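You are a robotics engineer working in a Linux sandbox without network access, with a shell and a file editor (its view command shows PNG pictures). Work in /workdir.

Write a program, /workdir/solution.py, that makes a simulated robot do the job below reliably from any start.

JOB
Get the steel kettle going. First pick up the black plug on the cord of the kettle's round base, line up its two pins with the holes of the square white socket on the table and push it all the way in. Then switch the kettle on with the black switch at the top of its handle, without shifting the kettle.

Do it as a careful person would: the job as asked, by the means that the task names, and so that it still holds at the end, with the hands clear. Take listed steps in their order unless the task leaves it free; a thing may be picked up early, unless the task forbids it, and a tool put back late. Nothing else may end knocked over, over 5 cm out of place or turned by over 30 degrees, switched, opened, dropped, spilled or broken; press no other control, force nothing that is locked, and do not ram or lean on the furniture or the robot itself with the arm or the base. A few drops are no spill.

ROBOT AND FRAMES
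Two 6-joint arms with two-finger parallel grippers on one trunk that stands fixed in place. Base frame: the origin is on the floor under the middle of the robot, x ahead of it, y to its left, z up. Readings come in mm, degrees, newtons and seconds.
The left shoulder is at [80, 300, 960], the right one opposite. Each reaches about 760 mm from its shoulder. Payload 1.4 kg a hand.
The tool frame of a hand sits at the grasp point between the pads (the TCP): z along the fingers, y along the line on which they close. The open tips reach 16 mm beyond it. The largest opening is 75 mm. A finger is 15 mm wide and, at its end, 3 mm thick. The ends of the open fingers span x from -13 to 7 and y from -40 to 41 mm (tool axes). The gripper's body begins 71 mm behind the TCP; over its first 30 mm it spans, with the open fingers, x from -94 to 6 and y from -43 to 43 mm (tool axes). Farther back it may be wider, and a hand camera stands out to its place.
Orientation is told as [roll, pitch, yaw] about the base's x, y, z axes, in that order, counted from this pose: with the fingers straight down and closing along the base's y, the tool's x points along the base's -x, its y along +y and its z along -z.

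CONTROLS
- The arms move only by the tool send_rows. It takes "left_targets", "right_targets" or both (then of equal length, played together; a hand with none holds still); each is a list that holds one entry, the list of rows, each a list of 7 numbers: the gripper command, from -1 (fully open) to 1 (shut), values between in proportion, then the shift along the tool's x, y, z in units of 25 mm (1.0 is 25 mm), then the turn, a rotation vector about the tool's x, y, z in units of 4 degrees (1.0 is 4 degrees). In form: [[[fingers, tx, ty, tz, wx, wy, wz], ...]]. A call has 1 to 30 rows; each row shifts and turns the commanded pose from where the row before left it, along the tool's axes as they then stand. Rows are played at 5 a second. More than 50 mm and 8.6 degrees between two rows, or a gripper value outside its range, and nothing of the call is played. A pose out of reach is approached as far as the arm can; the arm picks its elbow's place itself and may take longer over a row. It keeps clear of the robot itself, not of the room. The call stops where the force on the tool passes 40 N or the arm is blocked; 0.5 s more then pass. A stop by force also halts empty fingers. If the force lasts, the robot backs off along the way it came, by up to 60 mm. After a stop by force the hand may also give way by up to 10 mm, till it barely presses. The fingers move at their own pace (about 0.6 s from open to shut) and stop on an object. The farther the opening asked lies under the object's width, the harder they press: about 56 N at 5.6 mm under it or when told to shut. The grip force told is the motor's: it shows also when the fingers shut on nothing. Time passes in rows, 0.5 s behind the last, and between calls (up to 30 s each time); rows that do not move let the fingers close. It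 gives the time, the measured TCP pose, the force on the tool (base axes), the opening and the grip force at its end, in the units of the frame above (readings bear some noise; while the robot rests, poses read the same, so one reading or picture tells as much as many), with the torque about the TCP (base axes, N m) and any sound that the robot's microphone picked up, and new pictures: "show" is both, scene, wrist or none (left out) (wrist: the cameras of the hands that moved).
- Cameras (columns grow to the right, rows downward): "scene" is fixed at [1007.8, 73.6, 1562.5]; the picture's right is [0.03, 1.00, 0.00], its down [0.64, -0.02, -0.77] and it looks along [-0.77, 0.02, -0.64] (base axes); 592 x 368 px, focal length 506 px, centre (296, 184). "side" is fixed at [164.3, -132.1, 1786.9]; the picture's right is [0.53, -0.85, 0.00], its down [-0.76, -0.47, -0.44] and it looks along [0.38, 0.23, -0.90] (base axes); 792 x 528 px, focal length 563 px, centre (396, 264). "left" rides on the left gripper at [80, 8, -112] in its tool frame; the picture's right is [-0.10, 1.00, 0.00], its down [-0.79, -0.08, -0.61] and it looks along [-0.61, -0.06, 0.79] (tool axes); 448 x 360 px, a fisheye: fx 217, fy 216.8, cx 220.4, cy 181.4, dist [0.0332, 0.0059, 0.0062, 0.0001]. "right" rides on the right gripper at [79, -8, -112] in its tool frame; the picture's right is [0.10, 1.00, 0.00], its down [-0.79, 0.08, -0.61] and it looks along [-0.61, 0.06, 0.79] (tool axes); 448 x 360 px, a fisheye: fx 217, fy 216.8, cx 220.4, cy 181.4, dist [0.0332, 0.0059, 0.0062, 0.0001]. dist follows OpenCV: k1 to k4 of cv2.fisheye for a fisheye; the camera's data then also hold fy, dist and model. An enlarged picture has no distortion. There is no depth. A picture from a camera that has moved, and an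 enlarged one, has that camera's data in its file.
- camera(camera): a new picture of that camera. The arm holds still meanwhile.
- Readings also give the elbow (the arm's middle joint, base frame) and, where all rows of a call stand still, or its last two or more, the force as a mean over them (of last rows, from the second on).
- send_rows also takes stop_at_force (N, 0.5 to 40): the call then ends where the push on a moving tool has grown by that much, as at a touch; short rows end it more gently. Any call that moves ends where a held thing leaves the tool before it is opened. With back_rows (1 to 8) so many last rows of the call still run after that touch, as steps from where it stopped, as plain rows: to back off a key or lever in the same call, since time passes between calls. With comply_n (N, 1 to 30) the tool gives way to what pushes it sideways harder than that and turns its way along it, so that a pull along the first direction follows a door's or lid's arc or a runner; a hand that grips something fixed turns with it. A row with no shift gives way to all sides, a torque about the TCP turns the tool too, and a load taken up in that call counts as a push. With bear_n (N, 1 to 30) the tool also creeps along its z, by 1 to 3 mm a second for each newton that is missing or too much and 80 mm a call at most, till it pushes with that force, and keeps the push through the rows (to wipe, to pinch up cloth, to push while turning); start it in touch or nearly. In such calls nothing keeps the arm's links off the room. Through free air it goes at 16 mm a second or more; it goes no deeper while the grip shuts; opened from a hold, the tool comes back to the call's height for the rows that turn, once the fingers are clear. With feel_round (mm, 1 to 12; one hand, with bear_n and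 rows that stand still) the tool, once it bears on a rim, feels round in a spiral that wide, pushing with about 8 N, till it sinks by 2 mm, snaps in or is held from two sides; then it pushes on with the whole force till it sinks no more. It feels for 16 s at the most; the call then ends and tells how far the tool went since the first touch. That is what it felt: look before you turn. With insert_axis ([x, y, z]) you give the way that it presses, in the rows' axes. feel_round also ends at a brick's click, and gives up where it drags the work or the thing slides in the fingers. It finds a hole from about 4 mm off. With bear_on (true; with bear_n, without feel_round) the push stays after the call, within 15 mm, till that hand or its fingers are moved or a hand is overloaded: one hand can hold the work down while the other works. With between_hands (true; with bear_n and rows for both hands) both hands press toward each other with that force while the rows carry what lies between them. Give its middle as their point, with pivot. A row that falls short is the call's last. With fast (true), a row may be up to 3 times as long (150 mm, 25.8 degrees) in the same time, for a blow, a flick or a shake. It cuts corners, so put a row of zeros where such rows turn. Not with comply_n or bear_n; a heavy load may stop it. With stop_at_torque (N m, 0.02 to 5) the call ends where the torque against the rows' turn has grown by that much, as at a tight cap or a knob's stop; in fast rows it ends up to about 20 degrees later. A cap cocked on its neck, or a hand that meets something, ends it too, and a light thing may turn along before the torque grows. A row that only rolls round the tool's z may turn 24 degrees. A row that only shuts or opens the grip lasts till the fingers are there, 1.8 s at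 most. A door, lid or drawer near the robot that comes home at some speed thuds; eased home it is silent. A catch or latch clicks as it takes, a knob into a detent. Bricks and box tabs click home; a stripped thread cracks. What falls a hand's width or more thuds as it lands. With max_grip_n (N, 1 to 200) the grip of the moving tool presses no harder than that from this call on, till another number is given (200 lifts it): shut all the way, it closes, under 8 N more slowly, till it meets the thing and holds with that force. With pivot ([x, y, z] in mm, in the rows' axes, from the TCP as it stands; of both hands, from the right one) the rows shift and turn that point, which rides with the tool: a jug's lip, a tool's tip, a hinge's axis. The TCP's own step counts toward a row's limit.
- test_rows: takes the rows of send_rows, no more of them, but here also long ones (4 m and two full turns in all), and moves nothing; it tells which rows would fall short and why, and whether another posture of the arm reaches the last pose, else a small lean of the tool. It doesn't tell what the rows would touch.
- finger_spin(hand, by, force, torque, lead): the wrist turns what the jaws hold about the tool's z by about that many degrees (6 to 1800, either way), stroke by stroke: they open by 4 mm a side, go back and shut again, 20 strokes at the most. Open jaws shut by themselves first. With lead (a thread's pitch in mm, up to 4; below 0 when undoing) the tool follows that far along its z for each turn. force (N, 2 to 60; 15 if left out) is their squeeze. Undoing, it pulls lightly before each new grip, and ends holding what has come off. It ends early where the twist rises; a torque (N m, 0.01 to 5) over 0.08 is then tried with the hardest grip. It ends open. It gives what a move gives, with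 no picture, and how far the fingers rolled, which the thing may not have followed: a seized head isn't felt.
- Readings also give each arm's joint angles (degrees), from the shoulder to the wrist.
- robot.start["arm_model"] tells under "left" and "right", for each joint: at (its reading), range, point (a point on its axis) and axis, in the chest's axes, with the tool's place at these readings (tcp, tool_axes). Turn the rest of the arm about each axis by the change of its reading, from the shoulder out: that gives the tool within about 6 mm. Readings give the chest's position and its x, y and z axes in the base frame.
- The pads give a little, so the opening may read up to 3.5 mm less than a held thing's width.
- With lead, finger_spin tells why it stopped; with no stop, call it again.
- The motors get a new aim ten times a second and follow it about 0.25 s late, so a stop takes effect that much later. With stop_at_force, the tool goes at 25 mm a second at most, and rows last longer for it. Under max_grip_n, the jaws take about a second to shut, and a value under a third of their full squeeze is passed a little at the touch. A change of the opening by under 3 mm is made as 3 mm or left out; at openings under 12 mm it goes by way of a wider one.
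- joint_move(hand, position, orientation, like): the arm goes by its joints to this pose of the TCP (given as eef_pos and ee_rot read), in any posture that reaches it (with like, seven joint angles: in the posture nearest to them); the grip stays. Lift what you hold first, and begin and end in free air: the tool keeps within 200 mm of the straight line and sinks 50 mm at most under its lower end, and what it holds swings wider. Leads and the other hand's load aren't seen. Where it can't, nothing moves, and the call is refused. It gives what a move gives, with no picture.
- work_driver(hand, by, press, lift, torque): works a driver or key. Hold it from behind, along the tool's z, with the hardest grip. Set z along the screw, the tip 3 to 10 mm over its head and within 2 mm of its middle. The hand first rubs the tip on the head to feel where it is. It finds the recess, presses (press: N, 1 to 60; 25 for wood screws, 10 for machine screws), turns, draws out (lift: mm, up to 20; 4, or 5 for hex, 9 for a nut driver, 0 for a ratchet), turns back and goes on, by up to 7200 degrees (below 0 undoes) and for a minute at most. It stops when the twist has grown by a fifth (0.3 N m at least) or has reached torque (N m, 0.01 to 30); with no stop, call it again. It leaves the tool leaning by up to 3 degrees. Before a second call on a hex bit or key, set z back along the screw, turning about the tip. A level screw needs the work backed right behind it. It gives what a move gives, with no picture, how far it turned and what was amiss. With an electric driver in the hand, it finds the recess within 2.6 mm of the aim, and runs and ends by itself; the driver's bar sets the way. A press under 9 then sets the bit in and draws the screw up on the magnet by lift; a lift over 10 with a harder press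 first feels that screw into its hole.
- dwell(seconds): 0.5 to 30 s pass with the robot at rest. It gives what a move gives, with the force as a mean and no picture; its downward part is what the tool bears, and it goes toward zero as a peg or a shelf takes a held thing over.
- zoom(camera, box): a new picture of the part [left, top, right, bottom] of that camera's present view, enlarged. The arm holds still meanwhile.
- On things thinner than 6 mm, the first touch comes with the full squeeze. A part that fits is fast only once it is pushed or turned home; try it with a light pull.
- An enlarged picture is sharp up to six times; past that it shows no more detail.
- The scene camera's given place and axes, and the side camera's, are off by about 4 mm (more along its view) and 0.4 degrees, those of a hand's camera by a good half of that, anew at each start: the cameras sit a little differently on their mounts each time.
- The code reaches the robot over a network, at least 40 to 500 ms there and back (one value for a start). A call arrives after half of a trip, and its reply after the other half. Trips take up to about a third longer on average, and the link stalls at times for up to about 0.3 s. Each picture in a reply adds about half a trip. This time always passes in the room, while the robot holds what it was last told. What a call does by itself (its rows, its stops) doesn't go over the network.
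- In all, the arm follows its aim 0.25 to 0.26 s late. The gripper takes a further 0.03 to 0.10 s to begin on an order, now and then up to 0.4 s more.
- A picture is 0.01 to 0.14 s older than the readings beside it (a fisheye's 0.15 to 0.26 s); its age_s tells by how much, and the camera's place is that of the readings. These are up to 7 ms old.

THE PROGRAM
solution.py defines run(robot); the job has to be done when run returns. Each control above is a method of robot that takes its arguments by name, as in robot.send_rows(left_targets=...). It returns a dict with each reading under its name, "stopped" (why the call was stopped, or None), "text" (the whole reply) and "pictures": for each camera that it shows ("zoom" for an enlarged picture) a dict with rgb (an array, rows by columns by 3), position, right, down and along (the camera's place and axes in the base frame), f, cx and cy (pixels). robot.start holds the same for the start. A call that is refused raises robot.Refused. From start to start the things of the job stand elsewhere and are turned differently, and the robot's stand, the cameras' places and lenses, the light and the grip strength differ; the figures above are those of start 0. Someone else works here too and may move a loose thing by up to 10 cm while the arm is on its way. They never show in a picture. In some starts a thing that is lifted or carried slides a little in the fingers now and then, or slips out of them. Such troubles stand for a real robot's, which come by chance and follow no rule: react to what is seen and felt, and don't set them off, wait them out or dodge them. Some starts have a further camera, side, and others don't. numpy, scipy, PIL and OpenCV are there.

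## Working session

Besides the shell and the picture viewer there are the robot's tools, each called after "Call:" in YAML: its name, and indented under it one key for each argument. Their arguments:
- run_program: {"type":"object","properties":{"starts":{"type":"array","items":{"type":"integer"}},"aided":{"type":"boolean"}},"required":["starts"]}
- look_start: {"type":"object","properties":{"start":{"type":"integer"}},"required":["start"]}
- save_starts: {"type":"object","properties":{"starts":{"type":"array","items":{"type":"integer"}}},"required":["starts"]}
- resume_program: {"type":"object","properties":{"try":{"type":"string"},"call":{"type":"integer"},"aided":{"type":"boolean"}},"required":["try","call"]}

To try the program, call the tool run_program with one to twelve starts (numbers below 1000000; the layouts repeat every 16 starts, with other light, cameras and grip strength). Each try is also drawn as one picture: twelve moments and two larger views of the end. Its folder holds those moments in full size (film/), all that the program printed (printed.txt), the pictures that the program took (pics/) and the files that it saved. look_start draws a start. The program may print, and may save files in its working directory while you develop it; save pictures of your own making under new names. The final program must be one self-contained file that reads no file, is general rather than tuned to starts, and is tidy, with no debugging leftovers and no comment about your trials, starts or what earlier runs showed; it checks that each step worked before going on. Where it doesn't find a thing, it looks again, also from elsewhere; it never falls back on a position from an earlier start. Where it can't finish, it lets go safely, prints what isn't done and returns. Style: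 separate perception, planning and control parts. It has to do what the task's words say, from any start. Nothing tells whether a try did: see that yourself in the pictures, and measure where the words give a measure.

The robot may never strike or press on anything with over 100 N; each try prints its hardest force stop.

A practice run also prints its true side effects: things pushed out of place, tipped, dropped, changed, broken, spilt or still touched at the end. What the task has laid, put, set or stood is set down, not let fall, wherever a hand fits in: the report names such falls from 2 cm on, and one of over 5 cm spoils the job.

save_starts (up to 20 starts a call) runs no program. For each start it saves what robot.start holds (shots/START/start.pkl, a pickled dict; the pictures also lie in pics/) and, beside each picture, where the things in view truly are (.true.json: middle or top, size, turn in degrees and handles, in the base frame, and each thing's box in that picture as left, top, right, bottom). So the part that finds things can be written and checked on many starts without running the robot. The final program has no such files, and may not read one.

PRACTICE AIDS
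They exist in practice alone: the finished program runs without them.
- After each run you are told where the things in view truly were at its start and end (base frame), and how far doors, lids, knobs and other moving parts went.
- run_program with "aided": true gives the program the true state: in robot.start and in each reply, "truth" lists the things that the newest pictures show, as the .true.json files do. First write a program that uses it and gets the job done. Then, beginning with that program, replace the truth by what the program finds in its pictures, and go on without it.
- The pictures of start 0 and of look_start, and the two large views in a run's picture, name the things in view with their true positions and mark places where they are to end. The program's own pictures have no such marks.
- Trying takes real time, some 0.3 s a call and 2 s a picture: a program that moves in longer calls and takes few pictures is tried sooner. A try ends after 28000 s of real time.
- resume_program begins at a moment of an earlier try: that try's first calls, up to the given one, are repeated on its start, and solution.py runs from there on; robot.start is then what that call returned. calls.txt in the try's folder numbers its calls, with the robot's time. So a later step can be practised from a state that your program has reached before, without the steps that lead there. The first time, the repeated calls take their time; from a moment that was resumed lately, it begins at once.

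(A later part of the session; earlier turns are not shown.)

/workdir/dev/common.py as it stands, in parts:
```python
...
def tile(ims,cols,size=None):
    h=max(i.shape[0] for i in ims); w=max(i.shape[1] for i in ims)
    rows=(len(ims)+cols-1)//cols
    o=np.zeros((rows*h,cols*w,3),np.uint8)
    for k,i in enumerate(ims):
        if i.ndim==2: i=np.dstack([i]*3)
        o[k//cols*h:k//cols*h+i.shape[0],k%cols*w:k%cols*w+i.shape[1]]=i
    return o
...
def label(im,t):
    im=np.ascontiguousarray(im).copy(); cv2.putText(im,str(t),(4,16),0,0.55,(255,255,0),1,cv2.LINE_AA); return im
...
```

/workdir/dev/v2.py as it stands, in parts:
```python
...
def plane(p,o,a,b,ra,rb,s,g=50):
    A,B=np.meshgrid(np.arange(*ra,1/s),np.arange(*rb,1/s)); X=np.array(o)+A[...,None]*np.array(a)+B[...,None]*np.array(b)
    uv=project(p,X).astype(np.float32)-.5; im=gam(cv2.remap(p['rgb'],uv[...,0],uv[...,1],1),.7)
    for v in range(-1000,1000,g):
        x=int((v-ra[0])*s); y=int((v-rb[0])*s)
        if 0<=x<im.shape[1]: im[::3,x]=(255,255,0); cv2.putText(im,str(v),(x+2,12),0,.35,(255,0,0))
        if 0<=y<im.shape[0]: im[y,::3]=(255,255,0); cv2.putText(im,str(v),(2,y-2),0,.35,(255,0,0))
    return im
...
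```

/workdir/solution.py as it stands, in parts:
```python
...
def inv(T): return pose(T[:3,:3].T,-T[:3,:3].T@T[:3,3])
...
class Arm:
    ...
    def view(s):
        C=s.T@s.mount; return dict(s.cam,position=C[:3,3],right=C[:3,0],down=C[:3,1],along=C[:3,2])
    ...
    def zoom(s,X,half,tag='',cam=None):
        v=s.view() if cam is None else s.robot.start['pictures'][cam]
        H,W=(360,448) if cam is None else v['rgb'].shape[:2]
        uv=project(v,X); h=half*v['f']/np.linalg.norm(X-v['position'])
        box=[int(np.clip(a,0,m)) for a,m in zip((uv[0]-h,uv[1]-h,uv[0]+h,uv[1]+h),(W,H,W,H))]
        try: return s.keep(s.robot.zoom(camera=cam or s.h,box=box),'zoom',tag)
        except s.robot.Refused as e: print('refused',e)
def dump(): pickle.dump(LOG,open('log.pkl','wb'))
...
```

View /workdir/out/a.png

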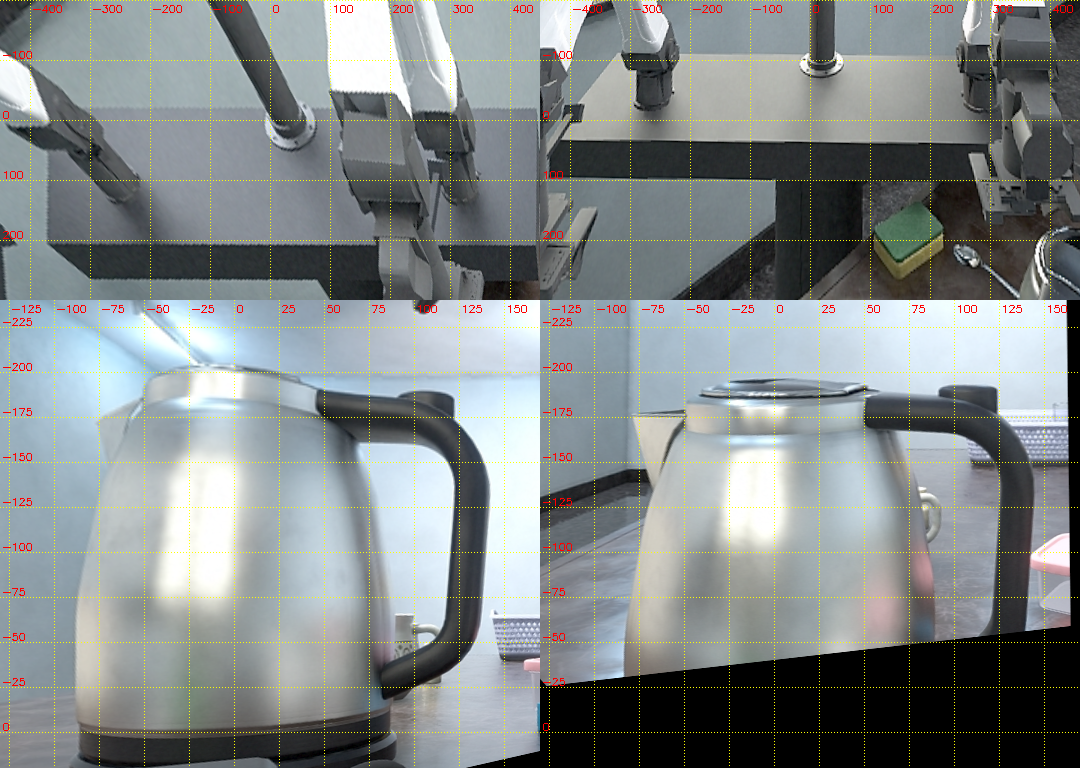

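```bash
cd /workdir/dev; mkdir -p src; cat > src/10_geometry.py <<'E'
"""Plug the kettle's cord into the table socket, then press the kettle's switch.

Lengths are in mm, angles in degrees, poses are 4x4 matrices in the base frame.
The file has five parts: geometry, perception, planning, control and the job itself.
"""
import itertools

import cv2
import numpy as np
from scipy import ndimage
from scipy.optimize import least_squares
from scipy.spatial.transform import Rotation

# ======================================================================================
# Geometry
# ======================================================================================

UP = np.array([0.0, 0.0, 1.0])
FINGERS_DOWN = np.diag([-1.0, 1.0, -1.0])


def pose(rotation=np.eye(3), position=(0, 0, 0)):
    T = np.eye(4)
    T[:3, :3], T[:3, 3] = rotation, position
    return T


def inverse(T):
    return pose(T[:3, :3].T, -T[:3, :3].T @ T[:3, 3])


def apply(T, points):
    return np.asarray(points, float) @ T[:3, :3].T + T[:3, 3]


def shifted(T, by):
    return pose(T[:3, :3], T[:3, 3] + by)


def turn(vector):
    return Rotation.from_rotvec(vector, degrees=True).as_matrix()


def turn_vector(rotation):
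    return Rotation.from_matrix(rotation).as_rotvec(degrees=True)


def motion(six):
    """The pose of a shift (first three numbers) and a rotation vector (last three)."""
    return pose(turn(six[3:6]), six[:3])


def motion_vector(T):
    return np.r_[T[:3, 3], turn_vector(T[:3, :3])]


def unit(vectors):
    return vectors / (np.linalg.norm(vectors, axis=-1, keepdims=True) + 1e-12)


def heading(vector):
    return np.degrees(np.arctan2(vector[1], vector[0]))


def direction(angle):
    a = np.radians(angle)
    return np.stack([np.cos(a), np.sin(a), np.zeros_like(a)], -1)


def wrap(angle):
    return (angle + 180) % 360 - 180


def angle_between(a, b):
    return np.degrees(np.arccos(np.clip(unit(a) @ unit(b), -1, 1)))


def hand_pose(position, yaw, lean, sideways=0):
    """Fingers pointing down, leaned forward by lean, the hand facing yaw."""
    R = Rotation.from_euler("xyz", [sideways, -lean, yaw], degrees=True).as_matrix()
    return pose(R @ FINGERS_DOWN, position)


class Kinematics:
    """Forward and inverse kinematics of one arm, built from the robot's arm model."""

    HOME = np.array([0.0, 0, 90, 90, 90, 0])  # upper arm upright, fingers straight down

    def __init__(self, start, side):
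        model = start["arm_model"][side]
        real = [i for i, axis in enumerate(model["axis"]) if any(axis)]
        T = pose(np.array(start["chest axes"]).T, start["chest position"])
        points, axes = [], []
        for i, home in zip(real, self.HOME):
            point, axis = np.array(model["point"][i]), np.array(model["axis"][i])
            points.append(apply(T, point))
            axes.append(np.round(T[:3, :3] @ axis))
            R = turn(axis * (home - model["at"][i]))
            T = T @ pose(R, point - R @ point)
        self.points, self.axes = np.array(points), np.array(axes)
        self.limits = np.array(model["range"])[real]
        self.home_tool = pose(FINGERS_DOWN, apply(T, model["tcp"]))
        self.home_wrist = np.r_[self.points[5, :2], self.points[4, 2]]

    def links(self, q):
        """How each of the six links has moved from HOME; q may be a stack of postures."""
        q = np.radians(q)
        T, moved = np.eye(4), []
        for i, (point, axis) in enumerate(zip(self.points, self.axes)):
            K = np.cross(np.eye(3), axis)
            a = q[..., i, None, None]
            R = np.eye(3) + np.sin(a) * K + (1 - np.cos(a)) * K @ K
            step = np.zeros(q.shape[:-1] + (4, 4))
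            step[..., :3, :3], step[..., :3, 3], step[..., 3, 3] = R, point - R @ point, 1
            T = T @ step
            moved.append(T)
        return moved

    def tool(self, q):
        return self.links(q)[-1] @ self.home_tool

    def jacobian(self, q, point):
        """Shift (mm) of a point on the tool, and the tool's turn, per radian of each joint."""
        columns = []
        for T, origin, axis in zip(self.links(q), self.points, self.axes):
            axis = T[:3, :3] @ axis
            columns.append(np.r_[np.cross(axis, point - apply(T, origin)), axis])
        return np.array(columns).T

    def joints(self, T, margin=0.0):
        """The elbow-up posture for a tool pose; None if it isn't margin inside the limits."""
        base, shoulder, elbow, hinge = self.points[:4]
        wrist = apply(T @ inverse(self.home_tool), self.home_wrist) - base
        swing = heading(wrist)
        unswing = turn(-swing * UP)
        rest = Rotation.from_matrix(unswing @ T[:3, :3] @ FINGERS_DOWN)
        pitch, tilt, roll = rest.as_euler("YXZ", degrees=True)
        reach = unswing @ wrist + base - shoulder - turn([0, pitch, 0]) @ (self.home_wrist - hinge)
        upper, fore = elbow - shoulder, hinge - elbow
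        a, b, c = (np.hypot(v[0], v[2]) for v in (upper, fore, reach))
        if not abs(a - b) < c < a + b:
            return None
        lift = np.degrees(np.arctan2(reach[0], reach[2]) - np.arccos((a * a + c * c - b * b) / (2 * a * c)))
        bend = np.degrees(np.arccos((c * c - a * a - b * b) / (2 * a * b)) - np.arctan2(fore[0], fore[2]))
        q = self.HOME + np.array([swing, lift, bend, pitch - lift - bend, tilt, roll]) * self.axes.sum(1)
        return q if self.room(q) >= margin else None

    def room(self, q):
        """Degrees left to the nearest joint limit or to a straight elbow."""
        fore = self.points[3] - self.points[2]
        straight = self.HOME[2] - np.degrees(np.arctan2(fore[0], fore[2]))
        return min(np.min(q - self.limits[:, 0]), np.min(self.limits[:, 1] - q), (q[2] - straight) / 2)
E
cat > src/20_view.py <<'E'


# ======================================================================================
# Perception
# ======================================================================================

class View:
    """A picture with its lens and the camera's pose (x right, y down, z along the view)."""

    def __init__(self, picture):
        self.rgb = picture["rgb"]
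        self.size = np.array(self.rgb.shape[1::-1])
        self.focal = np.array([picture["f"], picture.get("fy", picture["f"])])
        self.centre = np.array([picture["cx"], picture["cy"]])
        self.fisheye = picture["dist"] if picture.get("model") == "fisheye" else None
        axes = np.c_[picture["right"], picture["down"], picture["along"]]
        self.pose = pose(Rotation.from_matrix(axes).as_matrix(), picture["position"])
        self.joints = None  # the arm's joint readings, for a hand camera

    @property
    def position(self):
        return self.pose[:3, 3]

    def project(self, points, camera=None):
        local = apply(inverse(self.pose if camera is None else camera), points)
        across, depth = local[..., :2], local[..., 2:]
        if self.fisheye is None:
            return self.centre + self.focal * across / np.maximum(depth, 1e-3)
        angle = np.arctan2(np.linalg.norm(across, axis=-1, keepdims=True), depth)
        radius = angle * np.polyval([*self.fisheye[::-1], 1], angle ** 2)
        return self.centre + self.focal * unit(across) * radius

    def rays(self, pixels):
        flat = (np.asarray(pixels, float) - self.centre) / self.focal
        radius = np.linalg.norm(flat, axis=-1, keepdims=True)
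        if self.fisheye is None:
            angle = np.arctan(radius)
        else:
            angles = np.linspace(0, 1.7, 400)
            angle = np.interp(radius, angles * np.polyval([*self.fisheye[::-1], 1], angles ** 2), angles)
        return np.concatenate([unit(flat) * np.sin(angle), np.cos(angle)], -1) @ self.pose[:3, :3].T

    def on_level(self, pixels, height):
        """Where the rays of these pixels meet a level plane."""
        rays = self.rays(pixels)
        return self.position + rays * (height - self.position[2]) / np.minimum(rays[..., 2:], -1e-3)

    def shows(self, pixels, border=1):
        inside = ((pixels > border) & (pixels < self.size - border)).all(-1)
        if self.fisheye is not None:
            inside &= np.linalg.norm((pixels - self.centre) / self.focal, axis=-1) < 1.1
        return inside

    def scale(self, point):
        """Pixels per mm at a point."""
        return self.focal[0] / np.linalg.norm(point - self.position)

    def grey(self, blur):
        return cv2.GaussianBlur(self.rgb.astype(np.float32).mean(2), (0, 0), blur)


def sample(image, pixels):
    """Bilinear values of an image, with one or more channels, at pixel positions."""
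    at = [pixels[..., 1] - 0.5, pixels[..., 0] - 0.5]
    if image.ndim == 2:
        return ndimage.map_coordinates(image, at, order=1, mode="nearest")
    return np.stack([sample(image[..., c], pixels) for c in range(image.shape[2])], -1)


def rounded_box(half, radius, middle=(0, 0, 0), steps=5):
    """Points on the corners of a box with rounded edges; their hull is the box."""
    a, b = (g.ravel() for g in np.meshgrid(*[np.linspace(0, np.pi / 2, steps)] * 2))
    octant = np.c_[np.cos(a) * np.cos(b), np.sin(a) * np.cos(b), np.sin(b)]
    corner = np.array(half) - radius + radius * np.unique(octant.round(6), axis=0)
    return np.concatenate([corner * s for s in itertools.product((-1, 1), repeat=3)]) + middle


def circle(radius, count, height=0.0):
    return radius * direction(np.arange(count) * 360 / count) + height * UP


def hull(pixels):
    return cv2.convexHull(pixels.astype(np.float32), returnPoints=False).ravel()


def outside_hull(polygon, pixels):
    """Roughly how far pixels lie outside a convex polygon; below zero inside."""
    edges = unit(np.roll(polygon, -1, 0) - polygon)
    normals = np.c_[edges[:, 1], -edges[:, 0]]
    return (pixels @ normals.T - (polygon * normals).sum(1)).max(-1)


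def outline(view, T, parts, spacing):
    """The silhouette of convex parts at pose T: model points, outward picture normals, part numbers."""
    pixels = [view.project(apply(T, part)) for part in parts]
    corners = [hull(p) for p in pixels]
    points, normals, owners = [], [], []
    for k, (part, uv, i) in enumerate(zip(parts, pixels, corners)):
        j = np.roll(i, -1)
        edges = uv[j] - uv[i]
        run = np.r_[0, np.cumsum(np.linalg.norm(edges, axis=1))]
        at = np.arange(0, run[-1], max(spacing, run[-1] / 400))
        e = np.searchsorted(run, at, "right") - 1
        t = ((at - run[e]) / (run[e + 1] - run[e]))[:, None]
        free = np.ones(len(at), bool)
        for other in range(len(parts)):
            if other != k:
                free &= outside_hull(pixels[other][corners[other]], uv[i[e]] + t * edges[e]) > 1
        points.append((part[i[e]] * (1 - t) + part[j[e]] * t)[free])
        normals.append(unit(np.c_[edges[e, 1], -edges[e, 0]])[free])
        owners.append(np.full(free.sum(), k))
    return np.concatenate(points), np.concatenate(normals), np.concatenate(owners)


def profiles(image, pixels, normals, reach):
    """Image values along the normals, in half pixels: the offsets and one row for each pixel."""
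    offsets = np.arange(-round(2 * reach), round(2 * reach) + 1) / 2
    return offsets, sample(image, pixels[:, None] + offsets[None, :, None] * normals[:, None])


def peaks(offsets, response):
    """The offset and height of each row's highest point, to a fraction of a step."""
    k = np.clip(response.argmax(1), 1, len(offsets) - 2)
    before, top, after = (response[np.arange(len(k)), k + d] for d in (-1, 0, 1))
    fraction = np.clip((after - before) / (2 * (2 * top - before - after) + 1e-9), -1, 1)
    return offsets[k] + fraction * (offsets[1] - offsets[0]), top


def adjust(T, residuals, tolerance, prior=None, rounds=3):
    """Robust least squares for a pose. residuals and prior map a pose to misfits."""
    nudges = [motion(0.01 * e) for e in np.eye(6)]

    def linearised(function):
        r = function(T)
        return r, np.array([function(T @ nudge) - r for nudge in nudges]).T / 0.01

    for _ in range(rounds):
        r, J = linearised(residuals)
        weight = 1 / (tolerance ** 2 + r ** 2)
        H, g = J.T @ (J * weight[:, None]) + 1e-4 * np.eye(6), J.T @ (weight * r)
        if prior is not None:
            r, J = linearised(prior)
            H, g = H + J.T @ J, g + J.T @ r
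        T = T @ motion(-np.linalg.solve(H, g))
    return T
E
cat > src/22_socket.py <<'E'


# ---- The socket. Its frame: origin between the holes, x through them, z up.

SOCKET_HEIGHT = 37.2
SOCKET_PARTS = [rounded_box((42, 42, 5), 3, (0, 0, -5.2)), rounded_box((44, 44, 14), 3, (0, 0, -23.2))]
SOCKET_RING = circle(24.8, 60)
PIN_OFFSET = 9.5
HOLES = np.array([[PIN_OFFSET, 0, 0], [-PIN_OFFSET, 0, 0]])


def find_holes(view, size):
    """Dark spots about size pixels wide that lie on plain white: their middles and widths."""
    grey = view.grey(0.7)
    white = view.rgb.min(2).astype(np.float32)
    reach = int(2 * size) | 1
    ground = cv2.morphologyEx(grey, cv2.MORPH_CLOSE, np.ones((reach + 2, reach + 2)))
    labels, _ = ndimage.label((grey < 0.7 * ground) & (ground > 110))
    pad, spots = int(0.4 * size) + 4, []
    for number, (rows, columns) in enumerate(ndimage.find_objects(labels), 1):
        top, left = max(rows.start - pad, 0), max(columns.start - pad, 0)
        window = np.s_[top:rows.stop + pad, left:columns.stop + pad]
        spot = labels[window] == number
        if not 0.08 * size ** 2 < spot.sum() < 3 * size ** 2:
            continue
        distance = ndimage.distance_transform_edt(~spot)
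        rim = (distance > pad - 2) & (distance <= pad)
        level = np.median(grey[window][rim])
        if grey[window][rim].min() < 0.8 * level or np.median(white[window][rim]) < 0.85 * level:
            continue
        y, x = ndimage.center_of_mass(np.clip(0.9 * level - grey[window], 1e-6, None) * (distance < 2.5))
        spots.append((left + x + 0.5, top + y + 0.5, np.sqrt(spot.sum() * 4 / np.pi)))
    return np.array(spots).reshape(-1, 3)


def hole_pairs(view, size):
    """Pairs of like spots that stand as far apart as a socket's holes."""
    for a, b in itertools.combinations(find_holes(view, size), 2):
        if 0.7 < a[2] / b[2] < 1.43 and 1.8 < np.linalg.norm(a[:2] - b[:2]) / a[2] < 7:
            yield np.array([a[:2], b[:2]])


def fit_socket(view, T, reaches, holes=None, hidden=()):
    """Fit the socket's outline, ring and holes, searching within reaches (mm) in turn.

    hidden lists convex picture polygons to leave out. Returns the pose and the share of edges found.
    """
    grey, first = view.grey(1.0), T
    scale = view.scale(T[:3, 3])
    share = 0.0
    for reach in np.maximum(np.array(reaches) * scale, 2.5):
        points, normals, _ = outline(view, T, SOCKET_PARTS, 2 * scale)
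        ring = view.project(apply(T, SOCKET_RING))
        along = np.roll(ring, -1, 0) - np.roll(ring, 1, 0)
        on_ring = np.arange(len(points) + len(ring)) >= len(points)
        points = np.r_[points, SOCKET_RING]
        normals = np.r_[normals, unit(np.c_[along[:, 1], -along[:, 0]])]
        pixels = view.project(apply(T, points))
        offsets, values = profiles(grey, pixels, normals, reach)
        line = 12 * ndimage.gaussian_filter1d(values, 2, axis=1, order=2, mode="nearest")
        offset, strength = peaks(offsets, np.where(on_ring[:, None], line, -np.gradient(values, axis=1)))
        seen = view.shows(pixels, 3)
        for polygon in hidden:
            seen &= outside_hull(polygon, pixels) > reach + 2
        good = seen & (strength > 4)
        if good.sum() < 30:
            return first, 0.0
        points, normals, found = points[good], normals[good], (pixels + offset[:, None] * normals)[good]

        def residuals(S):
            r = ((view.project(apply(S, points)) - found) * normals).sum(1)
            if holes is None:
                return r
            return np.r_[r, np.tile((view.project(apply(S, HOLES)) - holes).ravel(), 8)]

        T = adjust(T, residuals, reach / 5, lambda S: motion_vector(inverse(first) @ S) / (20, 20, 20, 4, 4, 4))
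        share = np.sum(np.abs(residuals(T)[:len(points)]) < 0.8) / seen.sum()
    return T, share


def measure_socket(view, guess, yaw_known=True):
    """The socket's pose as this view has it, from a guess some centimetres off; None if it isn't seen."""
    for holes in hole_pairs(view, 5.5 * view.scale(guess[:3, 3])):
        ends = view.on_level(holes, guess[2, 3])
        if (ends[0] - ends[1]) @ guess[:3, 0] < 0:
            holes, ends = holes[::-1], ends[::-1]
        nearer = 2 * PIN_OFFSET / np.linalg.norm(ends[0] - ends[1])
        middle = view.position + (ends.mean(0) - view.position) * nearer
        T = pose(turn(heading(ends[0] - ends[1]) * UP), middle)
        if not 0.5 < nearer < 2 or (yaw_known and angle_between(T[:3, 0], guess[:3, 0]) > 25):
            continue
        T, share = fit_socket(view, T, (12, 8, 4, 2, 1, 1), holes)
        if share > 0.6 and angle_between(T[:3, 2], UP) < 15:
            return T
    return None
E
cat > src/40_plan.py <<'E'


# ======================================================================================
# Planning
# ======================================================================================

SHELF = (np.array([30.0, 0, 819]), np.array([124.0, 425, 33]))  # the trunk's shelf: middle, half size
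FINGER_TIP = 16.0  # how far the tips reach beyond the TCP


def ball_row(a, b, radius, count):
    return np.c_[np.linspace(a, b, count), np.full(count, radius)]


def hand_balls(opening):
    """Balls (x, y, z, radius in the tool frame) round the gripper's body, camera and upper fingers."""
    balls = [ball_row((-44, 0, -110), (-44, 0, -190), 35, 4), ball_row((0, 0, -127), (65, 0, -127), 15, 4),
             [(88, 0, -124, 27), (-92, 0, -100, 24)]]
    for side in (-1, 1):
        y = side * opening / 2
        balls += [ball_row((-90, 28 * side, -80), (-5, 28 * side, -80), 20, 4),
                  ball_row((-88, y + 22 * side, -60), (-2, y + 22 * side, -60), 18, 5),
                  ball_row((-45, y + 9 * side, -36), (-2, y + 9 * side, -36), 14, 3)]
    return np.concatenate(balls)


def finger_balls(opening):
    """Balls round the fingers' ends."""
    balls = []
    for side in (-1, 1):
        y = side * opening / 2
        balls += [(-3, y + 2 * side, 9, 7), (-12, y + 3 * side, -2, 8), (1, y + 3 * side, -2, 8),
                  (-22, y + 6 * side, -17, 11), (-2, y + 6 * side, -17, 11)]
    return np.array(balls, float)


def box_distance(points, middle, half):
    beyond = np.abs(points - middle) - half
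    return np.linalg.norm(np.maximum(beyond, 0), axis=-1) + np.minimum(beyond.max(-1), 0)


class Obstacles:
    """What the arm has to keep off: the robot's shelf, the table, the socket and the kettle."""

    def __init__(self, table=None, socket=None, kettle=None):
        self.table, self.socket, self.kettle = table, socket, kettle

    def distance(self, points):
        gaps = [box_distance(points, *SHELF)]
        if self.table is not None:
            gaps.append(points[..., 2] - self.table)
        if self.socket is not None:
            gaps.append(box_distance(apply(inverse(self.socket), points), (0, 0, -19), (44, 44, 19)))
        if self.kettle is not None:
            gaps.append(self.kettle_distance(points))
        return np.min(gaps, axis=0)

    def kettle_distance(self, points):
        local = apply(inverse(self.kettle), points)
        out = np.hypot(local[..., 0], local[..., 1]) - np.interp(local[..., 2], *KETTLE_PROFILE)
        over = local[..., 2] - KETTLE_HEIGHT
        body = np.where(over > 0, np.hypot(np.maximum(out, 0), over), 0.95 * out)
        return np.min([body, box_distance(local, (90, 0, 128), (44, 17, 83)),
                       box_distance(local, (-68, 0, 178), (23, 16, 22))], axis=0)


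class Planner:
    """Collision checks and joint-space paths for one arm. Postures here are true joint angles."""

    def __init__(self, kinematics, obstacles):
        self.kinematics, self.obstacles = kinematics, obstacles
        _, shoulder, elbow, hinge = kinematics.points[:4]
        wrist = kinematics.home_wrist
        self.link_balls = {
            1: ball_row((shoulder + elbow) / 2, elbow, 42, 4),
            2: ball_row(elbow + 60 * UP, hinge, 42, 7),
            3: np.r_[ball_row(hinge, hinge + (45, 0, -25), 44, 2), ball_row(wrist, wrist + (72, 0, 0), 42, 3)]}

    def gaps(self, postures, opening):
        """For each posture the least gap of the arm and hand, and that of the fingers' ends."""
        links = self.kinematics.links(np.atleast_2d(postures))
        tool = links[-1] @ self.kinematics.home_tool

        def gap(frames, balls):
            middles = np.einsum("nij,bj->nbi", frames[:, :3, :3], balls[:, :3]) + frames[:, None, :3, 3]
            return (self.obstacles.distance(middles) - balls[:, 3]).min(1)

        arm = [gap(links[i], balls) for i, balls in self.link_balls.items()]
        return np.min(arm + [gap(tool, hand_balls(opening))], axis=0), gap(tool, finger_balls(opening))

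    def clearance(self, postures, opening=75):
        return np.minimum(*self.gaps(postures, opening))

    def passable(self, a, b, opening, gap):
        """Whether the straight joint move keeps the gap; near its ends it need only be as clear as they are."""
        count = int(np.abs(b - a).max() / 1.5) + 3
        clear = self.clearance(np.linspace(a, b, count), opening)
        steps = np.arange(count)
        return np.all(clear >= np.minimum(gap, np.minimum(clear[0] + steps, clear[-1] + steps[::-1]) - 2))

    def raised(self, q):
        """Postures above a posture, some of them leaned further to stay within reach."""
        T = self.kinematics.tool(q)
        outward = unit((T[:3, 3] - self.kinematics.points[0]) * (1, 1, 0))
        for height, (back, lean) in itertools.product((50, 120, 200, 290), ((0, 0), (0, 25), (70, 0))):
            R = turn(lean * np.cross(outward, UP)) @ T[:3, :3]
            above = self.kinematics.joints(pose(R, T[:3, 3] + height * UP - back * outward), JOINT_MARGIN)
            if above is not None:
                yield above

    def path(self, start, goal, opening=75, gap=30):
        """The shortest clear chain of postures from start to goal, or None."""
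        if self.passable(start, goal, opening, gap):
            return [start, goal]
        extra = [p for t in (0, 0.33, 0.67, 1) for p in self.raised(start + t * (goal - start))]
        nodes = [start, goal] + [p for p in extra if self.clearance(p, opening)[0] > gap]
        queue, done = [(0.0, [0])], set()
        while queue:
            queue.sort(key=lambda entry: entry[0] + self.effort(nodes[entry[1][-1]], goal))
            cost, chain = queue.pop(0)
            last = chain[-1]
            if last in done or (last and not self.passable(nodes[chain[-2]], nodes[last], opening, gap)):
                continue
            if last == 1:
                return [nodes[i] for i in chain]
            done.add(last)
            queue += [(cost + self.effort(nodes[last], nodes[i]) + 5, chain + [i])
                      for i in range(len(nodes)) if i not in done]
        return None

    @staticmethod
    def effort(a, b):
        return np.linalg.norm((b - a) * (1.5, 1.5, 1, 0.6, 0.6, 0.4))
E
cat > src/60_control.py <<'E'


# ======================================================================================
# Control
# ======================================================================================

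JOINT_MARGIN = 9.0  # degrees kept from the joint limits, more than the readings can be off
JOINT_FRICTION = np.array([0.18, 0.75, 0.5, 0.5, 0.38, 0.36])  # how far a joint trails its aim
JOINT_STIFFNESS = np.array([80.0, 80, 80, 10, 10, 10])  # N m per radian


class Failure(Exception):
    """A step of the job could not be done."""


class Arm:
    """One arm, steered in joint readings. aim is the posture that the motors are told to hold."""

    def __init__(self, robot, side):
        self.robot, self.side = robot, side
        self.kinematics = Kinematics(robot.start, side)
        self.read(robot.start)
        self.aim = self.joints.copy()
        self.grip = -1.0
        self.lens = View(robot.start["pictures"][side])
        self.read_mount = inverse(self.kinematics.tool(self.joints)) @ self.lens.pose
        self.calibration = Calibration(self.kinematics, self.read_mount)

    def read(self, reply):
        R = Rotation.from_euler("xyz", reply[self.side + "_ee_rot"], degrees=True).as_matrix()
        solved = self.kinematics.joints(pose(R @ FINGERS_DOWN, reply[self.side + "_eef_pos"]), -5)
        coarse = np.delete(reply[self.side + "_joint angles"], 2)
        self.joints = coarse if solved is None or np.abs(solved - coarse).max() > 1 else solved
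        self.opening = reply[self.side + "_opening"]
        self.force = np.array(reply.get(self.side + "_mean force", reply[self.side + "_force"]))

    @property
    def posture(self):
        """The true joint angles, as far as they are known."""
        return self.calibration.true_joints(self.joints)

    @property
    def tool(self):
        return self.kinematics.tool(self.posture)

    # ---- Moving

    def play(self, aims, rest=0, **options):
        """Send one row for each aim. Returns False if the robot ended the call early."""
        aims = list(aims) + [aims[-1] if len(aims) else self.aim] * rest
        for first in range(0, len(aims), 30):
            chunk = aims[first:first + 30]
            tools = self.kinematics.tool(np.array([self.aim] + chunk))
            rows = [[float(self.grip), *(motion_vector(inverse(a) @ b) / (25, 25, 25, 4, 4, 4)).tolist()]
                    for a, b in zip(tools, tools[1:])]
            reply = self.robot.send_rows(**{self.side + "_targets": [rows]}, **options)
            self.read(reply)
            self.aim = chunk[-1].copy()
            if reply["stopped"]:
                self.aim = self.joints.copy()
                return False
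        return True

    def follow(self, postures, speed=120, **options):
        """Go through true postures at about speed mm/s, easing in and out."""
        corners = np.array([self.aim] + [self.calibration.read_joints(q) for q in postures])
        dense = np.concatenate([np.linspace(a, b, 25) for a, b in zip(corners, corners[1:])])
        tools = self.kinematics.tool(dense)
        turns = Rotation.from_matrix(tools[:, :3, :3])
        steps = np.maximum(np.linalg.norm(np.diff(tools[:, :3, 3], axis=0), axis=1),
                           5 * np.degrees((turns[:-1].inv() * turns[1:]).magnitude()))
        run = np.r_[0, np.cumsum(steps + 1e-9)]
        count = int(np.ceil(run[-1] / (speed / 5))) + 2
        pace = np.minimum(1, np.minimum(np.arange(count) + 1, count - np.arange(count)) / 3)
        marks = np.cumsum(pace) / pace.sum() * run[-1]
        return self.play(np.array([np.interp(marks, run, joint) for joint in dense.T]).T, **options)

    def line(self, T, start=None):
        """True postures along the straight way to a tool pose."""
        start = self.tool if start is None else start
        step = motion_vector(inverse(start) @ T)
        count = int(max(np.linalg.norm(step[:3]) / 15, np.linalg.norm(step[3:]) / 5)) + 1
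        postures = [self.kinematics.joints(start @ motion(step * k / count)) for k in range(1, count + 1)]
        if any(q is None for q in postures):
            raise Failure("a straight move is out of reach")
        return postures

    def settle(self, posture, tolerance=0.8, tries=4):
        """Bring each joint onto a nearby true posture by aiming past it as far as its friction needs."""
        goal = self.calibration.read_joints(posture)
        lead, last = JOINT_FRICTION.copy(), np.zeros(6)
        for _ in range(tries):
            miss = goal - self.joints
            off = motion_vector(inverse(self.kinematics.tool(self.joints)) @ self.kinematics.tool(goal))
            if np.linalg.norm(off[:3]) < tolerance and np.linalg.norm(off[3:]) < tolerance:
                break
            way = np.sign(miss) * (np.abs(miss) > 0.06)
            aim = np.where(way == 0, self.aim, np.where(way == last, self.aim + miss, goal + 0.8 * way * lead))
            last = way
            if not self.play(np.linspace(self.aim, aim, 3)[1:]):
                return False
        return True

    def strain(self, force, point):
        """How far the aims must lie past the joints for the tool to push with a force at a point."""
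        torques = self.kinematics.jacobian(self.posture, point)[:3].T @ force / 1000
        return np.degrees(torques / JOINT_STIFFNESS)

    def set_opening(self, opening):
        self.grip = 1 - 2 * opening / 75
        self.play([], rest=3)

    # ---- Looking

    def place(self, view):
        """Give a hand camera's view its calibrated pose."""
        solved = self.kinematics.joints(view.pose @ inverse(self.read_mount), -5)
        view.joints = self.joints if solved is None else solved
        view.pose = self.calibration.camera(view.joints)
        return view

    def picture(self):
        return self.place(View(self.robot.camera(camera=self.side)["pictures"][self.side]))

    def close_up(self, point, radius):
        """An enlarged view of a ball round a point, or None if the camera doesn't face it."""
        box = zoom_box(self.lens, self.calibration.camera(self.joints), point, radius)
        if box is None:
            return None
        return self.place(View(self.robot.zoom(camera=self.side, box=box)["pictures"]["zoom"]))


def zoom_box(lens, camera, point, radius):
    middle = lens.project(point, camera)
    if not lens.shows(middle, 4):
        return None
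    half = max(lens.focal[0] * np.arctan2(radius, np.linalg.norm(point - camera[:3, 3])), 12)
    return [int(v) for v in np.r_[np.maximum(middle - half, 0), np.minimum(middle + half + 1, lens.size)]]
E
cat > src/24_calib.py <<'E'


class Calibration:
    """Joint offsets and the hand camera's seat, learned from sightings of the socket.

    The socket stands still and level, so all sightings have to agree on one level pose.
    """

    OFFSET_SPREAD = np.array([0.5, 3, 3, 4, 1.5, 1.5])
    SEAT_SPREAD = np.array([2.5, 2.5, 2.5, 0.3, 0.3, 0.3])
    JOINT_PLAY = np.array([0.13, 0.1, 0.15, 0.18, 0.15, 0.15])

    def __init__(self, kinematics, mount):
        self.kinematics, self.read_mount, self.mount = kinematics, mount, mount
        self.offsets = np.zeros(6)
        self.sightings = []
        self.socket = None

    def true_joints(self, joints):
        return joints + self.offsets

    def read_joints(self, posture):
        return posture - self.offsets

    def camera(self, joints):
        return self.kinematics.tool(self.true_joints(joints)) @ self.mount

    def add(self, view, socket):
        """Take in the socket's pose as one view has it, and solve again."""
        seen = inverse(view.pose) @ socket
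        J = self.kinematics.jacobian(self.true_joints(view.joints), socket[:3, 3])
        J[:3] = np.radians(J[:3])
        far = np.linalg.norm(seen[:3, 3]) / 200
        noise = np.diag([0.3 * far] * 3 + [0.06 * far] * 3) ** 2 + J @ np.diag(self.JOINT_PLAY ** 2) @ J.T
        self.sightings.append((view.joints, seen, np.linalg.inv(np.linalg.cholesky(noise))))
        first = socket if self.socket is None else self.socket
        joints, seen, whiten = (np.array(column) for column in zip(*self.sightings))

        def unpack(x):
            return (x[:6] * self.OFFSET_SPREAD, self.read_mount @ motion(x[6:12] * self.SEAT_SPREAD),
                    pose(turn((heading(first[:3, 0]) + x[15]) * UP), first[:3, 3] + x[12:15]))

        def residuals(x):
            offsets, mount, level = unpack(x)
            each = self.kinematics.tool(joints + offsets) @ mount @ seen
            misfit = np.c_[each[:, :3, 3] - level[:3, 3], turn_vector(each[:, :3, :3] @ level[:3, :3].T)]
            return np.r_[np.einsum("nij,nj->ni", whiten, misfit).ravel(), x[:12]]

        self.offsets, self.mount, self.socket = unpack(least_squares(residuals, np.zeros(16)).x)
E
cat > src/26_kettle.py <<'E'

KETTLE_HEIGHT = 210.0
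KETTLE_PROFILE = ([0, 20, 90, 140, 170, 190, 210], [81, 78, 77, 70, 61, 52, 52])
E
cat > rec.py <<'E'


# ---- dev recorder
import builtins, pickle, traceback, time as _time
np.set_printoptions(suppress=True,linewidth=200,precision=2)
_f=open('log.txt','w',buffering=1); REC=[]; TAG=['']
def print(*a,**k): builtins.print(f'[{len(REC)}]',*a,**k,file=_f)
def _pack(r):
    r=dict(r); r['pictures']={c:dict(p,rgb=cv2.imencode('.png',p['rgb'])[1]) for c,p in (r.get('pictures') or {}).items()}; return r
class Recorder:
    def __init__(s,robot): s._r=robot; s.start=robot.start; s.Refused=robot.Refused
    def __getattr__(s,name):
        def call(**kw):
            who=[f.name for f in traceback.extract_stack()[-7:-1]]
            try: r=getattr(s._r,name)(**kw)
            except s.Refused as e:
                REC.append(dict(name=name,kw=kw,refused=str(e),who=who,tag=TAG[0])); print('REFUSED',name,e); raise
            REC.append(dict(name=name,kw=kw,r=_pack(r),who=who,tag=TAG[0]))
            extra=[l for l in r['text'].splitlines() if not l.startswith(('left_','right_','time_s','chest','taken')) and 'it has an f' not in l]
            if r['stopped'] or extra: print('NOTE',r['stopped'],extra)
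            return r
        return call
_run=run; EXTRA={}
def run(robot):
    t=_time.process_time()
    try: _run(Recorder(robot))
    except Exception: print(traceback.format_exc()); raise
    finally:
        print('cpu',_time.process_time()-t); pickle.dump(dict(start=_pack(robot.start),calls=REC,extra=EXTRA),open('rec.pkl','wb'))
E
cat > e3.py <<'E'

def run(robot):
    truth={t['name']:t for t in robot.start['truth']}
    def tp(name='kettle base plug',cam='side'):
        r=robot.camera(camera=cam); t={t['name']:t for t in r['truth']}.get(name); print('  TRUE',name,t and {k:t[k] for k in ('centre','yaw','tilt','now') if k in t}); return t
    arm=Arm(robot,'left'); K=arm.kinematics; cal=arm.calibration
    S=pose(turn(45*UP),np.r_[truth['socket']['centre'][:2],757.2])
    obs=Obstacles(720,S,pose(turn(-45*UP),np.r_[truth['kettle base']['centre'][:2],720])); pl=Planner(K,obs)
    def st(t): print(t,'tool',arm.tool[:3,3],'F',arm.force,'lag',arm.aim-arm.joints,'open',arm.opening)
    def go(T,opening=75):
        q=K.joints(T,JOINT_MARGIN)
        if q is None or pl.clearance(q,opening)[0]<15: print('skip',T[:3,3]); return False
        p=pl.path(arm.posture,q,opening)
        if p is None: print('no path'); return False
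        return arm.follow(p[1:])
    T=arm.tool
    arm.follow(arm.line(shifted(T,45*UP)),60); st('up')
    arm.follow(arm.line(hand_pose(np.r_[T[:2,3],1010],0,25))); st('up')
    TAG[0]='survey'
    az=heading(S[:3,3]-K.points[0])
    for p,y,l in (([330,300,1010],0,5),([300,140,1010],-35,5),([420,200,1060],-15,25)):
        if go(hand_pose(p,y,l)):
            arm.picture(); v=arm.close_up(S[:3,3],85); M=v and measure_socket(v,S)
            if M is not None: cal.add(v,M)
            arm.close_up(np.array(truth['kettle base plug']['centre']),70); arm.close_up(np.array(truth['steel kettle']['centre']),190)
    TAG[0]='calib'
    for d,y,l,sd in [([0,0,110],0,35,0),([0,0,70],0,50,0),([0,0,60],40,35,0),([0,0,60],-40,35,0),([-70,70,60],0,10,0),([0,0,70],0,35,25),([0,0,70],0,35,-25),([-150,130,90],0,25,0),([-120,120,170],0,15,0),([0,0,50],0,35,0)]:
        if go(hand_pose(S[:3,3]+d,az+y,l,sd)):
            G=S if cal.socket is None else cal.socket
            v=arm.close_up(G[:3,3]-10*UP,80); M=v and measure_socket(v,G)
            if M is None: print('no socket'); continue
            cal.add(v,M); print('cal',motion_vector(inverse(G)@M),cal.offsets,cal.socket[:3,3]-S[:3,3],heading(cal.socket[:3,0]))
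    E=cal.socket@inverse(S); S=cal.socket; obs.socket=S; obs.kettle=E@obs.kettle; obs.table=S[2,3]-37.2
    EXTRA.update(E=E,offsets=cal.offsets,mount=cal.mount,sightings=cal.sightings)
    t=tp() or truth['kettle base plug']; P=E@pose(turn(t['yaw']*UP),np.array(t['centre'])+9.5*UP)
    best=[]
    for flip in (90,-90):
        for lean in (25,30,35,40):
            G=hand_pose(P[:3,3]+3*UP,heading(P[:3,0])+flip,lean); qs=[K.joints(shifted(G,h*UP),JOINT_MARGIN) for h in (0,30,60)]
            if any(q is None for q in qs): continue
            c=pl.gaps(np.array(qs),60)[0].min(); print(flip,lean,c,qs[0]); best.append((min(c,20)-abs(lean-32)*.3+(5 if flip==90 else 0),flip,lean,G))
    _,flip,lean,G=max(best,key=lambda b:b[0]); print('grasp',flip,lean)
    TAG[0]='pre'; arm.grip=1-2*60/75
    if not go(shifted(G,55*UP),60): return
    arm.picture(); arm.close_up(P[:3,3],50); t2=tp(cam='left')
    arm.follow(arm.line(G),60); st('down'); arm.settle(K.joints(G)); st('settled'); print(G[:3,3])
    TAG[0]='around'; arm.close_up(P[:3,3],50); arm.set_opening(0); st('shut'); TAG[0]='held'; arm.close_up(P[:3,3],50); tp(cam='left')
    H=inverse(arm.tool)@P
    arm.follow(arm.line(shifted(G,52*UP)),60); st('lift'); arm.close_up(arm.tool[:3,3],50); tp(cam='left')
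    if arm.opening<20: return
    goal=S@pose(turn((180 if flip==90 else 0)*UP),[0,0,12])@inverse(H)
    way=arm.line(shifted(goal,35*UP)); print('carry gap',pl.gaps(np.array(way),36)[0].min())
    arm.follow(way,80); st('over'); TAG[0]='over'; arm.picture(); arm.close_up(S[:3,3]+15*UP,75); arm.close_up(arm.tool[:3,3]-10*UP,45); tp(cam='scene'); tp(cam='left')
    if arm.opening<20: return
    arm.follow(arm.line(shifted(goal,26*UP)),40); arm.settle(K.joints(shifted(goal,24*UP))); st('near'); arm.close_up(S[:3,3]+10*UP,75); arm.close_up(arm.tool[:3,3]-10*UP,45); tp(cam='left')
    TAG[0]='push'
    q=arm.joints.copy(); tip=S[:3,3]; down=K.joints(shifted(arm.tool,-5*UP))-arm.posture
    for f in (2,5,8,12,5):
        arm.play(np.linspace(arm.aim,q+down+arm.strain(-f*UP,tip),5)[1:],rest=3); st(f'push {f}'); print(REC[-1]['r']['left_torque']); arm.close_up(S[:3,3]+15*UP,50)
    tp(cam='left')
    ax=K.tool(arm.aim)[:3,:3].T@K.tool(arm.joints)[:3,:3]@arm.tool[:3,:3].T@-UP
    arm.play([],rest=10,bear_n=25,feel_round=5,insert_axis=ax.tolist()); st('feel'); arm.close_up(S[:3,3]+15*UP,60); tp(cam='left')
E
cat src/[1-6]*.py e3.py rec.py > ../solution.py
```

```text
(no output)
```

Call:
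run_program:
  starts: [7,5]
  aided: true

```text
start 7: the program crashed; ended at 0 s after 0 calls; force stops 0; side effects: none; picture: runs/006_start7/film.png
truly, at the start (base frame, mm): kettle base plug middle [415.0, 187.0, 741.0], turned -131.0 degrees; socket middle [467.0, -42.0, 746.0], turned -135.0 degrees; kettle switch middle [508.0, 270.0, 922.0], turned to -0.0 degrees (shut 0.0, open 12.0); kettle lid middle [440.0, 338.0, 923.0], turned to -0.0 degrees (shut 0.0, open 85.0); steel kettle middle [454.0, 324.0, 831.0], turned -45.0 degrees; teaspoon middle [253.0, 284.0, 727.0], turned -129.0 degrees; kettle base middle [438.0, 339.0, 733.0], turned -135.0 degrees; kettle base cord middle [405.0, 190.0, 729.0]; sponge middle [202.0, 159.0, 736.0]; small purple bottle cap middle [499.0, 506.0, 786.0], turned -135.0 degrees; small purple bottle middle [499.0, 506.0, 755.0], turned -135.0 degrees; small blue stapler arm middle [633.0, 273.0, 741.0], turned to -0.0 degrees (shut 0.0, open 13.0); small blue stapler middle [633.0, 272.0, 730.0], turned -100.0 degrees; sugar box lid middle [598.0, 81.0, 786.0], turned -127.0 degrees; sugar box middle [598.0, 81.0, 754.0], turned -127.0 degrees; black mesh pen cup middle [711.0, 194.0, 769.0], turned -135.0 degrees
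truly, at the end (base frame, mm): kettle base plug middle [415.0, 187.0, 741.0], turned -131.0 degrees; socket middle [467.0, -42.0, 746.0], turned -135.0 degrees; kettle switch middle [508.0, 270.0, 922.0], turned to -0.0 degrees (shut 0.0, open 12.0); kettle lid middle [440.0, 338.0, 923.0], turned to -0.0 degrees (shut 0.0, open 85.0); steel kettle middle [454.0, 324.0, 831.0], turned -45.0 degrees; teaspoon middle [253.0, 284.0, 727.0], turned -129.0 degrees; kettle base middle [438.0, 339.0, 733.0], turned -135.0 degrees; kettle base cord middle [405.0, 190.0, 729.0]; sponge middle [202.0, 159.0, 736.0]; small purple bottle cap middle [499.0, 506.0, 786.0], turned -135.0 degrees; small purple bottle middle [499.0, 506.0, 755.0], turned -135.0 degrees; small blue stapler arm middle [633.0, 273.0, 741.0], turned to -0.0 degrees (shut 0.0, open 13.0); small blue stapler middle [633.0, 272.0, 730.0], turned -100.0 degrees; sugar box lid middle [598.0, 81.0, 786.0], turned -127.0 degrees; sugar box middle [598.0, 81.0, 754.0], turned -127.0 degrees; black mesh pen cup middle [711.0, 194.0, 769.0], turned -135.0 degrees
truly, parts that move: kettle switch turns from 0 (shut) to 12 (open) degrees: -0 at the start, -0 to -0 on the way, -0 at the end; kettle lid turns from 0 (shut) to 85 (open) degrees: -0 at the start, -0 to -0 on the way, -0 at the end; small blue stapler arm turns from 0 (shut) to 13 (open) degrees: -0 at the start, -0 to -0 on the way, -0 at the end
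Traceback (most recent call last):
  File "solution.py", line 803, in run
    try: _run(Recorder(robot))
         ~~~~^^^^^^^^^^^^^^^^^
  File "solution.py", line 732, in run
    arm.follow(arm.line(shifted(T,45*UP)),60); st('up')
               ~~~~~~~~^^^^^^^^^^^^^^^^^^
  File "solution.py", line 662, in line
    raise Failure("a straight move is out of reach")
<run_path>.Failure: a straight move is out of reach

start 5: the program crashed; ended at 0 s after 0 calls; force stops 0; side effects: none; picture: runs/006_start5/film.png
truly, at the start (base frame, mm): kettle base plug middle [391.0, 183.0, 741.0], turned 101.0 degrees; socket middle [537.0, -42.0, 746.0], turned -135.0 degrees; kettle switch middle [578.0, 270.0, 922.0], turned to -0.0 degrees (shut 0.0, open 12.0); teaspoon middle [324.0, 284.0, 727.0], turned -129.0 degrees; sponge middle [272.0, 159.0, 736.0]; kettle lid middle [511.0, 338.0, 923.0], turned to -0.0 degrees (shut 0.0, open 85.0); steel kettle middle [524.0, 324.0, 831.0], turned -45.0 degrees; kettle base middle [509.0, 339.0, 733.0], turned -135.0 degrees; kettle base cord middle [483.0, 181.0, 734.0]; small purple bottle cap middle [569.0, 506.0, 786.0], turned -135.0 degrees; small purple bottle middle [569.0, 506.0, 755.0], turned -135.0 degrees; small blue stapler arm middle [704.0, 273.0, 741.0], turned to -0.0 degrees (shut 0.0, open 13.0); small blue stapler middle [704.0, 272.0, 730.0], turned -100.0 degrees; sugar box lid middle [668.0, 81.0, 786.0], turned -127.0 degrees; sugar box middle [668.0, 81.0, 754.0], turned -127.0 degrees
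truly, at the end (base frame, mm): kettle base plug middle [391.0, 183.0, 741.0], turned 101.0 degrees; socket middle [537.0, -42.0, 746.0], turned -135.0 degrees; kettle switch middle [578.0, 270.0, 922.0], turned to -0.0 degrees (shut 0.0, open 12.0); teaspoon middle [324.0, 284.0, 727.0], turned -129.0 degrees; sponge middle [272.0, 159.0, 736.0]; kettle lid middle [511.0, 338.0, 923.0], turned to -0.0 degrees (shut 0.0, open 85.0); steel kettle middle [524.0, 324.0, 831.0], turned -45.0 degrees; kettle base middle [509.0, 339.0, 733.0], turned -135.0 degrees; kettle base cord middle [483.0, 181.0, 734.0]; small purple bottle cap middle [569.0, 506.0, 786.0], turned -135.0 degrees; small purple bottle middle [569.0, 506.0, 755.0], turned -135.0 degrees; small blue stapler arm middle [704.0, 273.0, 741.0], turned to -0.0 degrees (shut 0.0, open 13.0); small blue stapler middle [704.0, 272.0, 730.0], turned -100.0 degrees; sugar box lid middle [668.0, 81.0, 786.0], turned -127.0 degrees; sugar box middle [668.0, 81.0, 754.0], turned -127.0 degrees
truly, parts that move: kettle switch turns from 0 (shut) to 12 (open) degrees: -0 at the start, -0 to -0 on the way, -0 at the end; kettle lid turns from 0 (shut) to 85 (open) degrees: -0 at the start, -0 to -0 on the way, -0 at the end; small blue stapler arm turns from 0 (shut) to 13 (open) degrees: -0 at the start, -0 to -0 on the way, -0 at the end
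Traceback (most recent call last):
  File "solution.py", line 803, in run
    try: _run(Recorder(robot))
         ~~~~^^^^^^^^^^^^^^^^^
  File "solution.py", line 732, in run
    arm.follow(arm.line(shifted(T,45*UP)),60); st('up')
               ~~~~~~~~^^^^^^^^^^^^^^^^^^
  File "solution.py", line 662, in line
    raise Failure("a straight move is out of reach")
<run_path>.Failure: a straight move is out of reach
```

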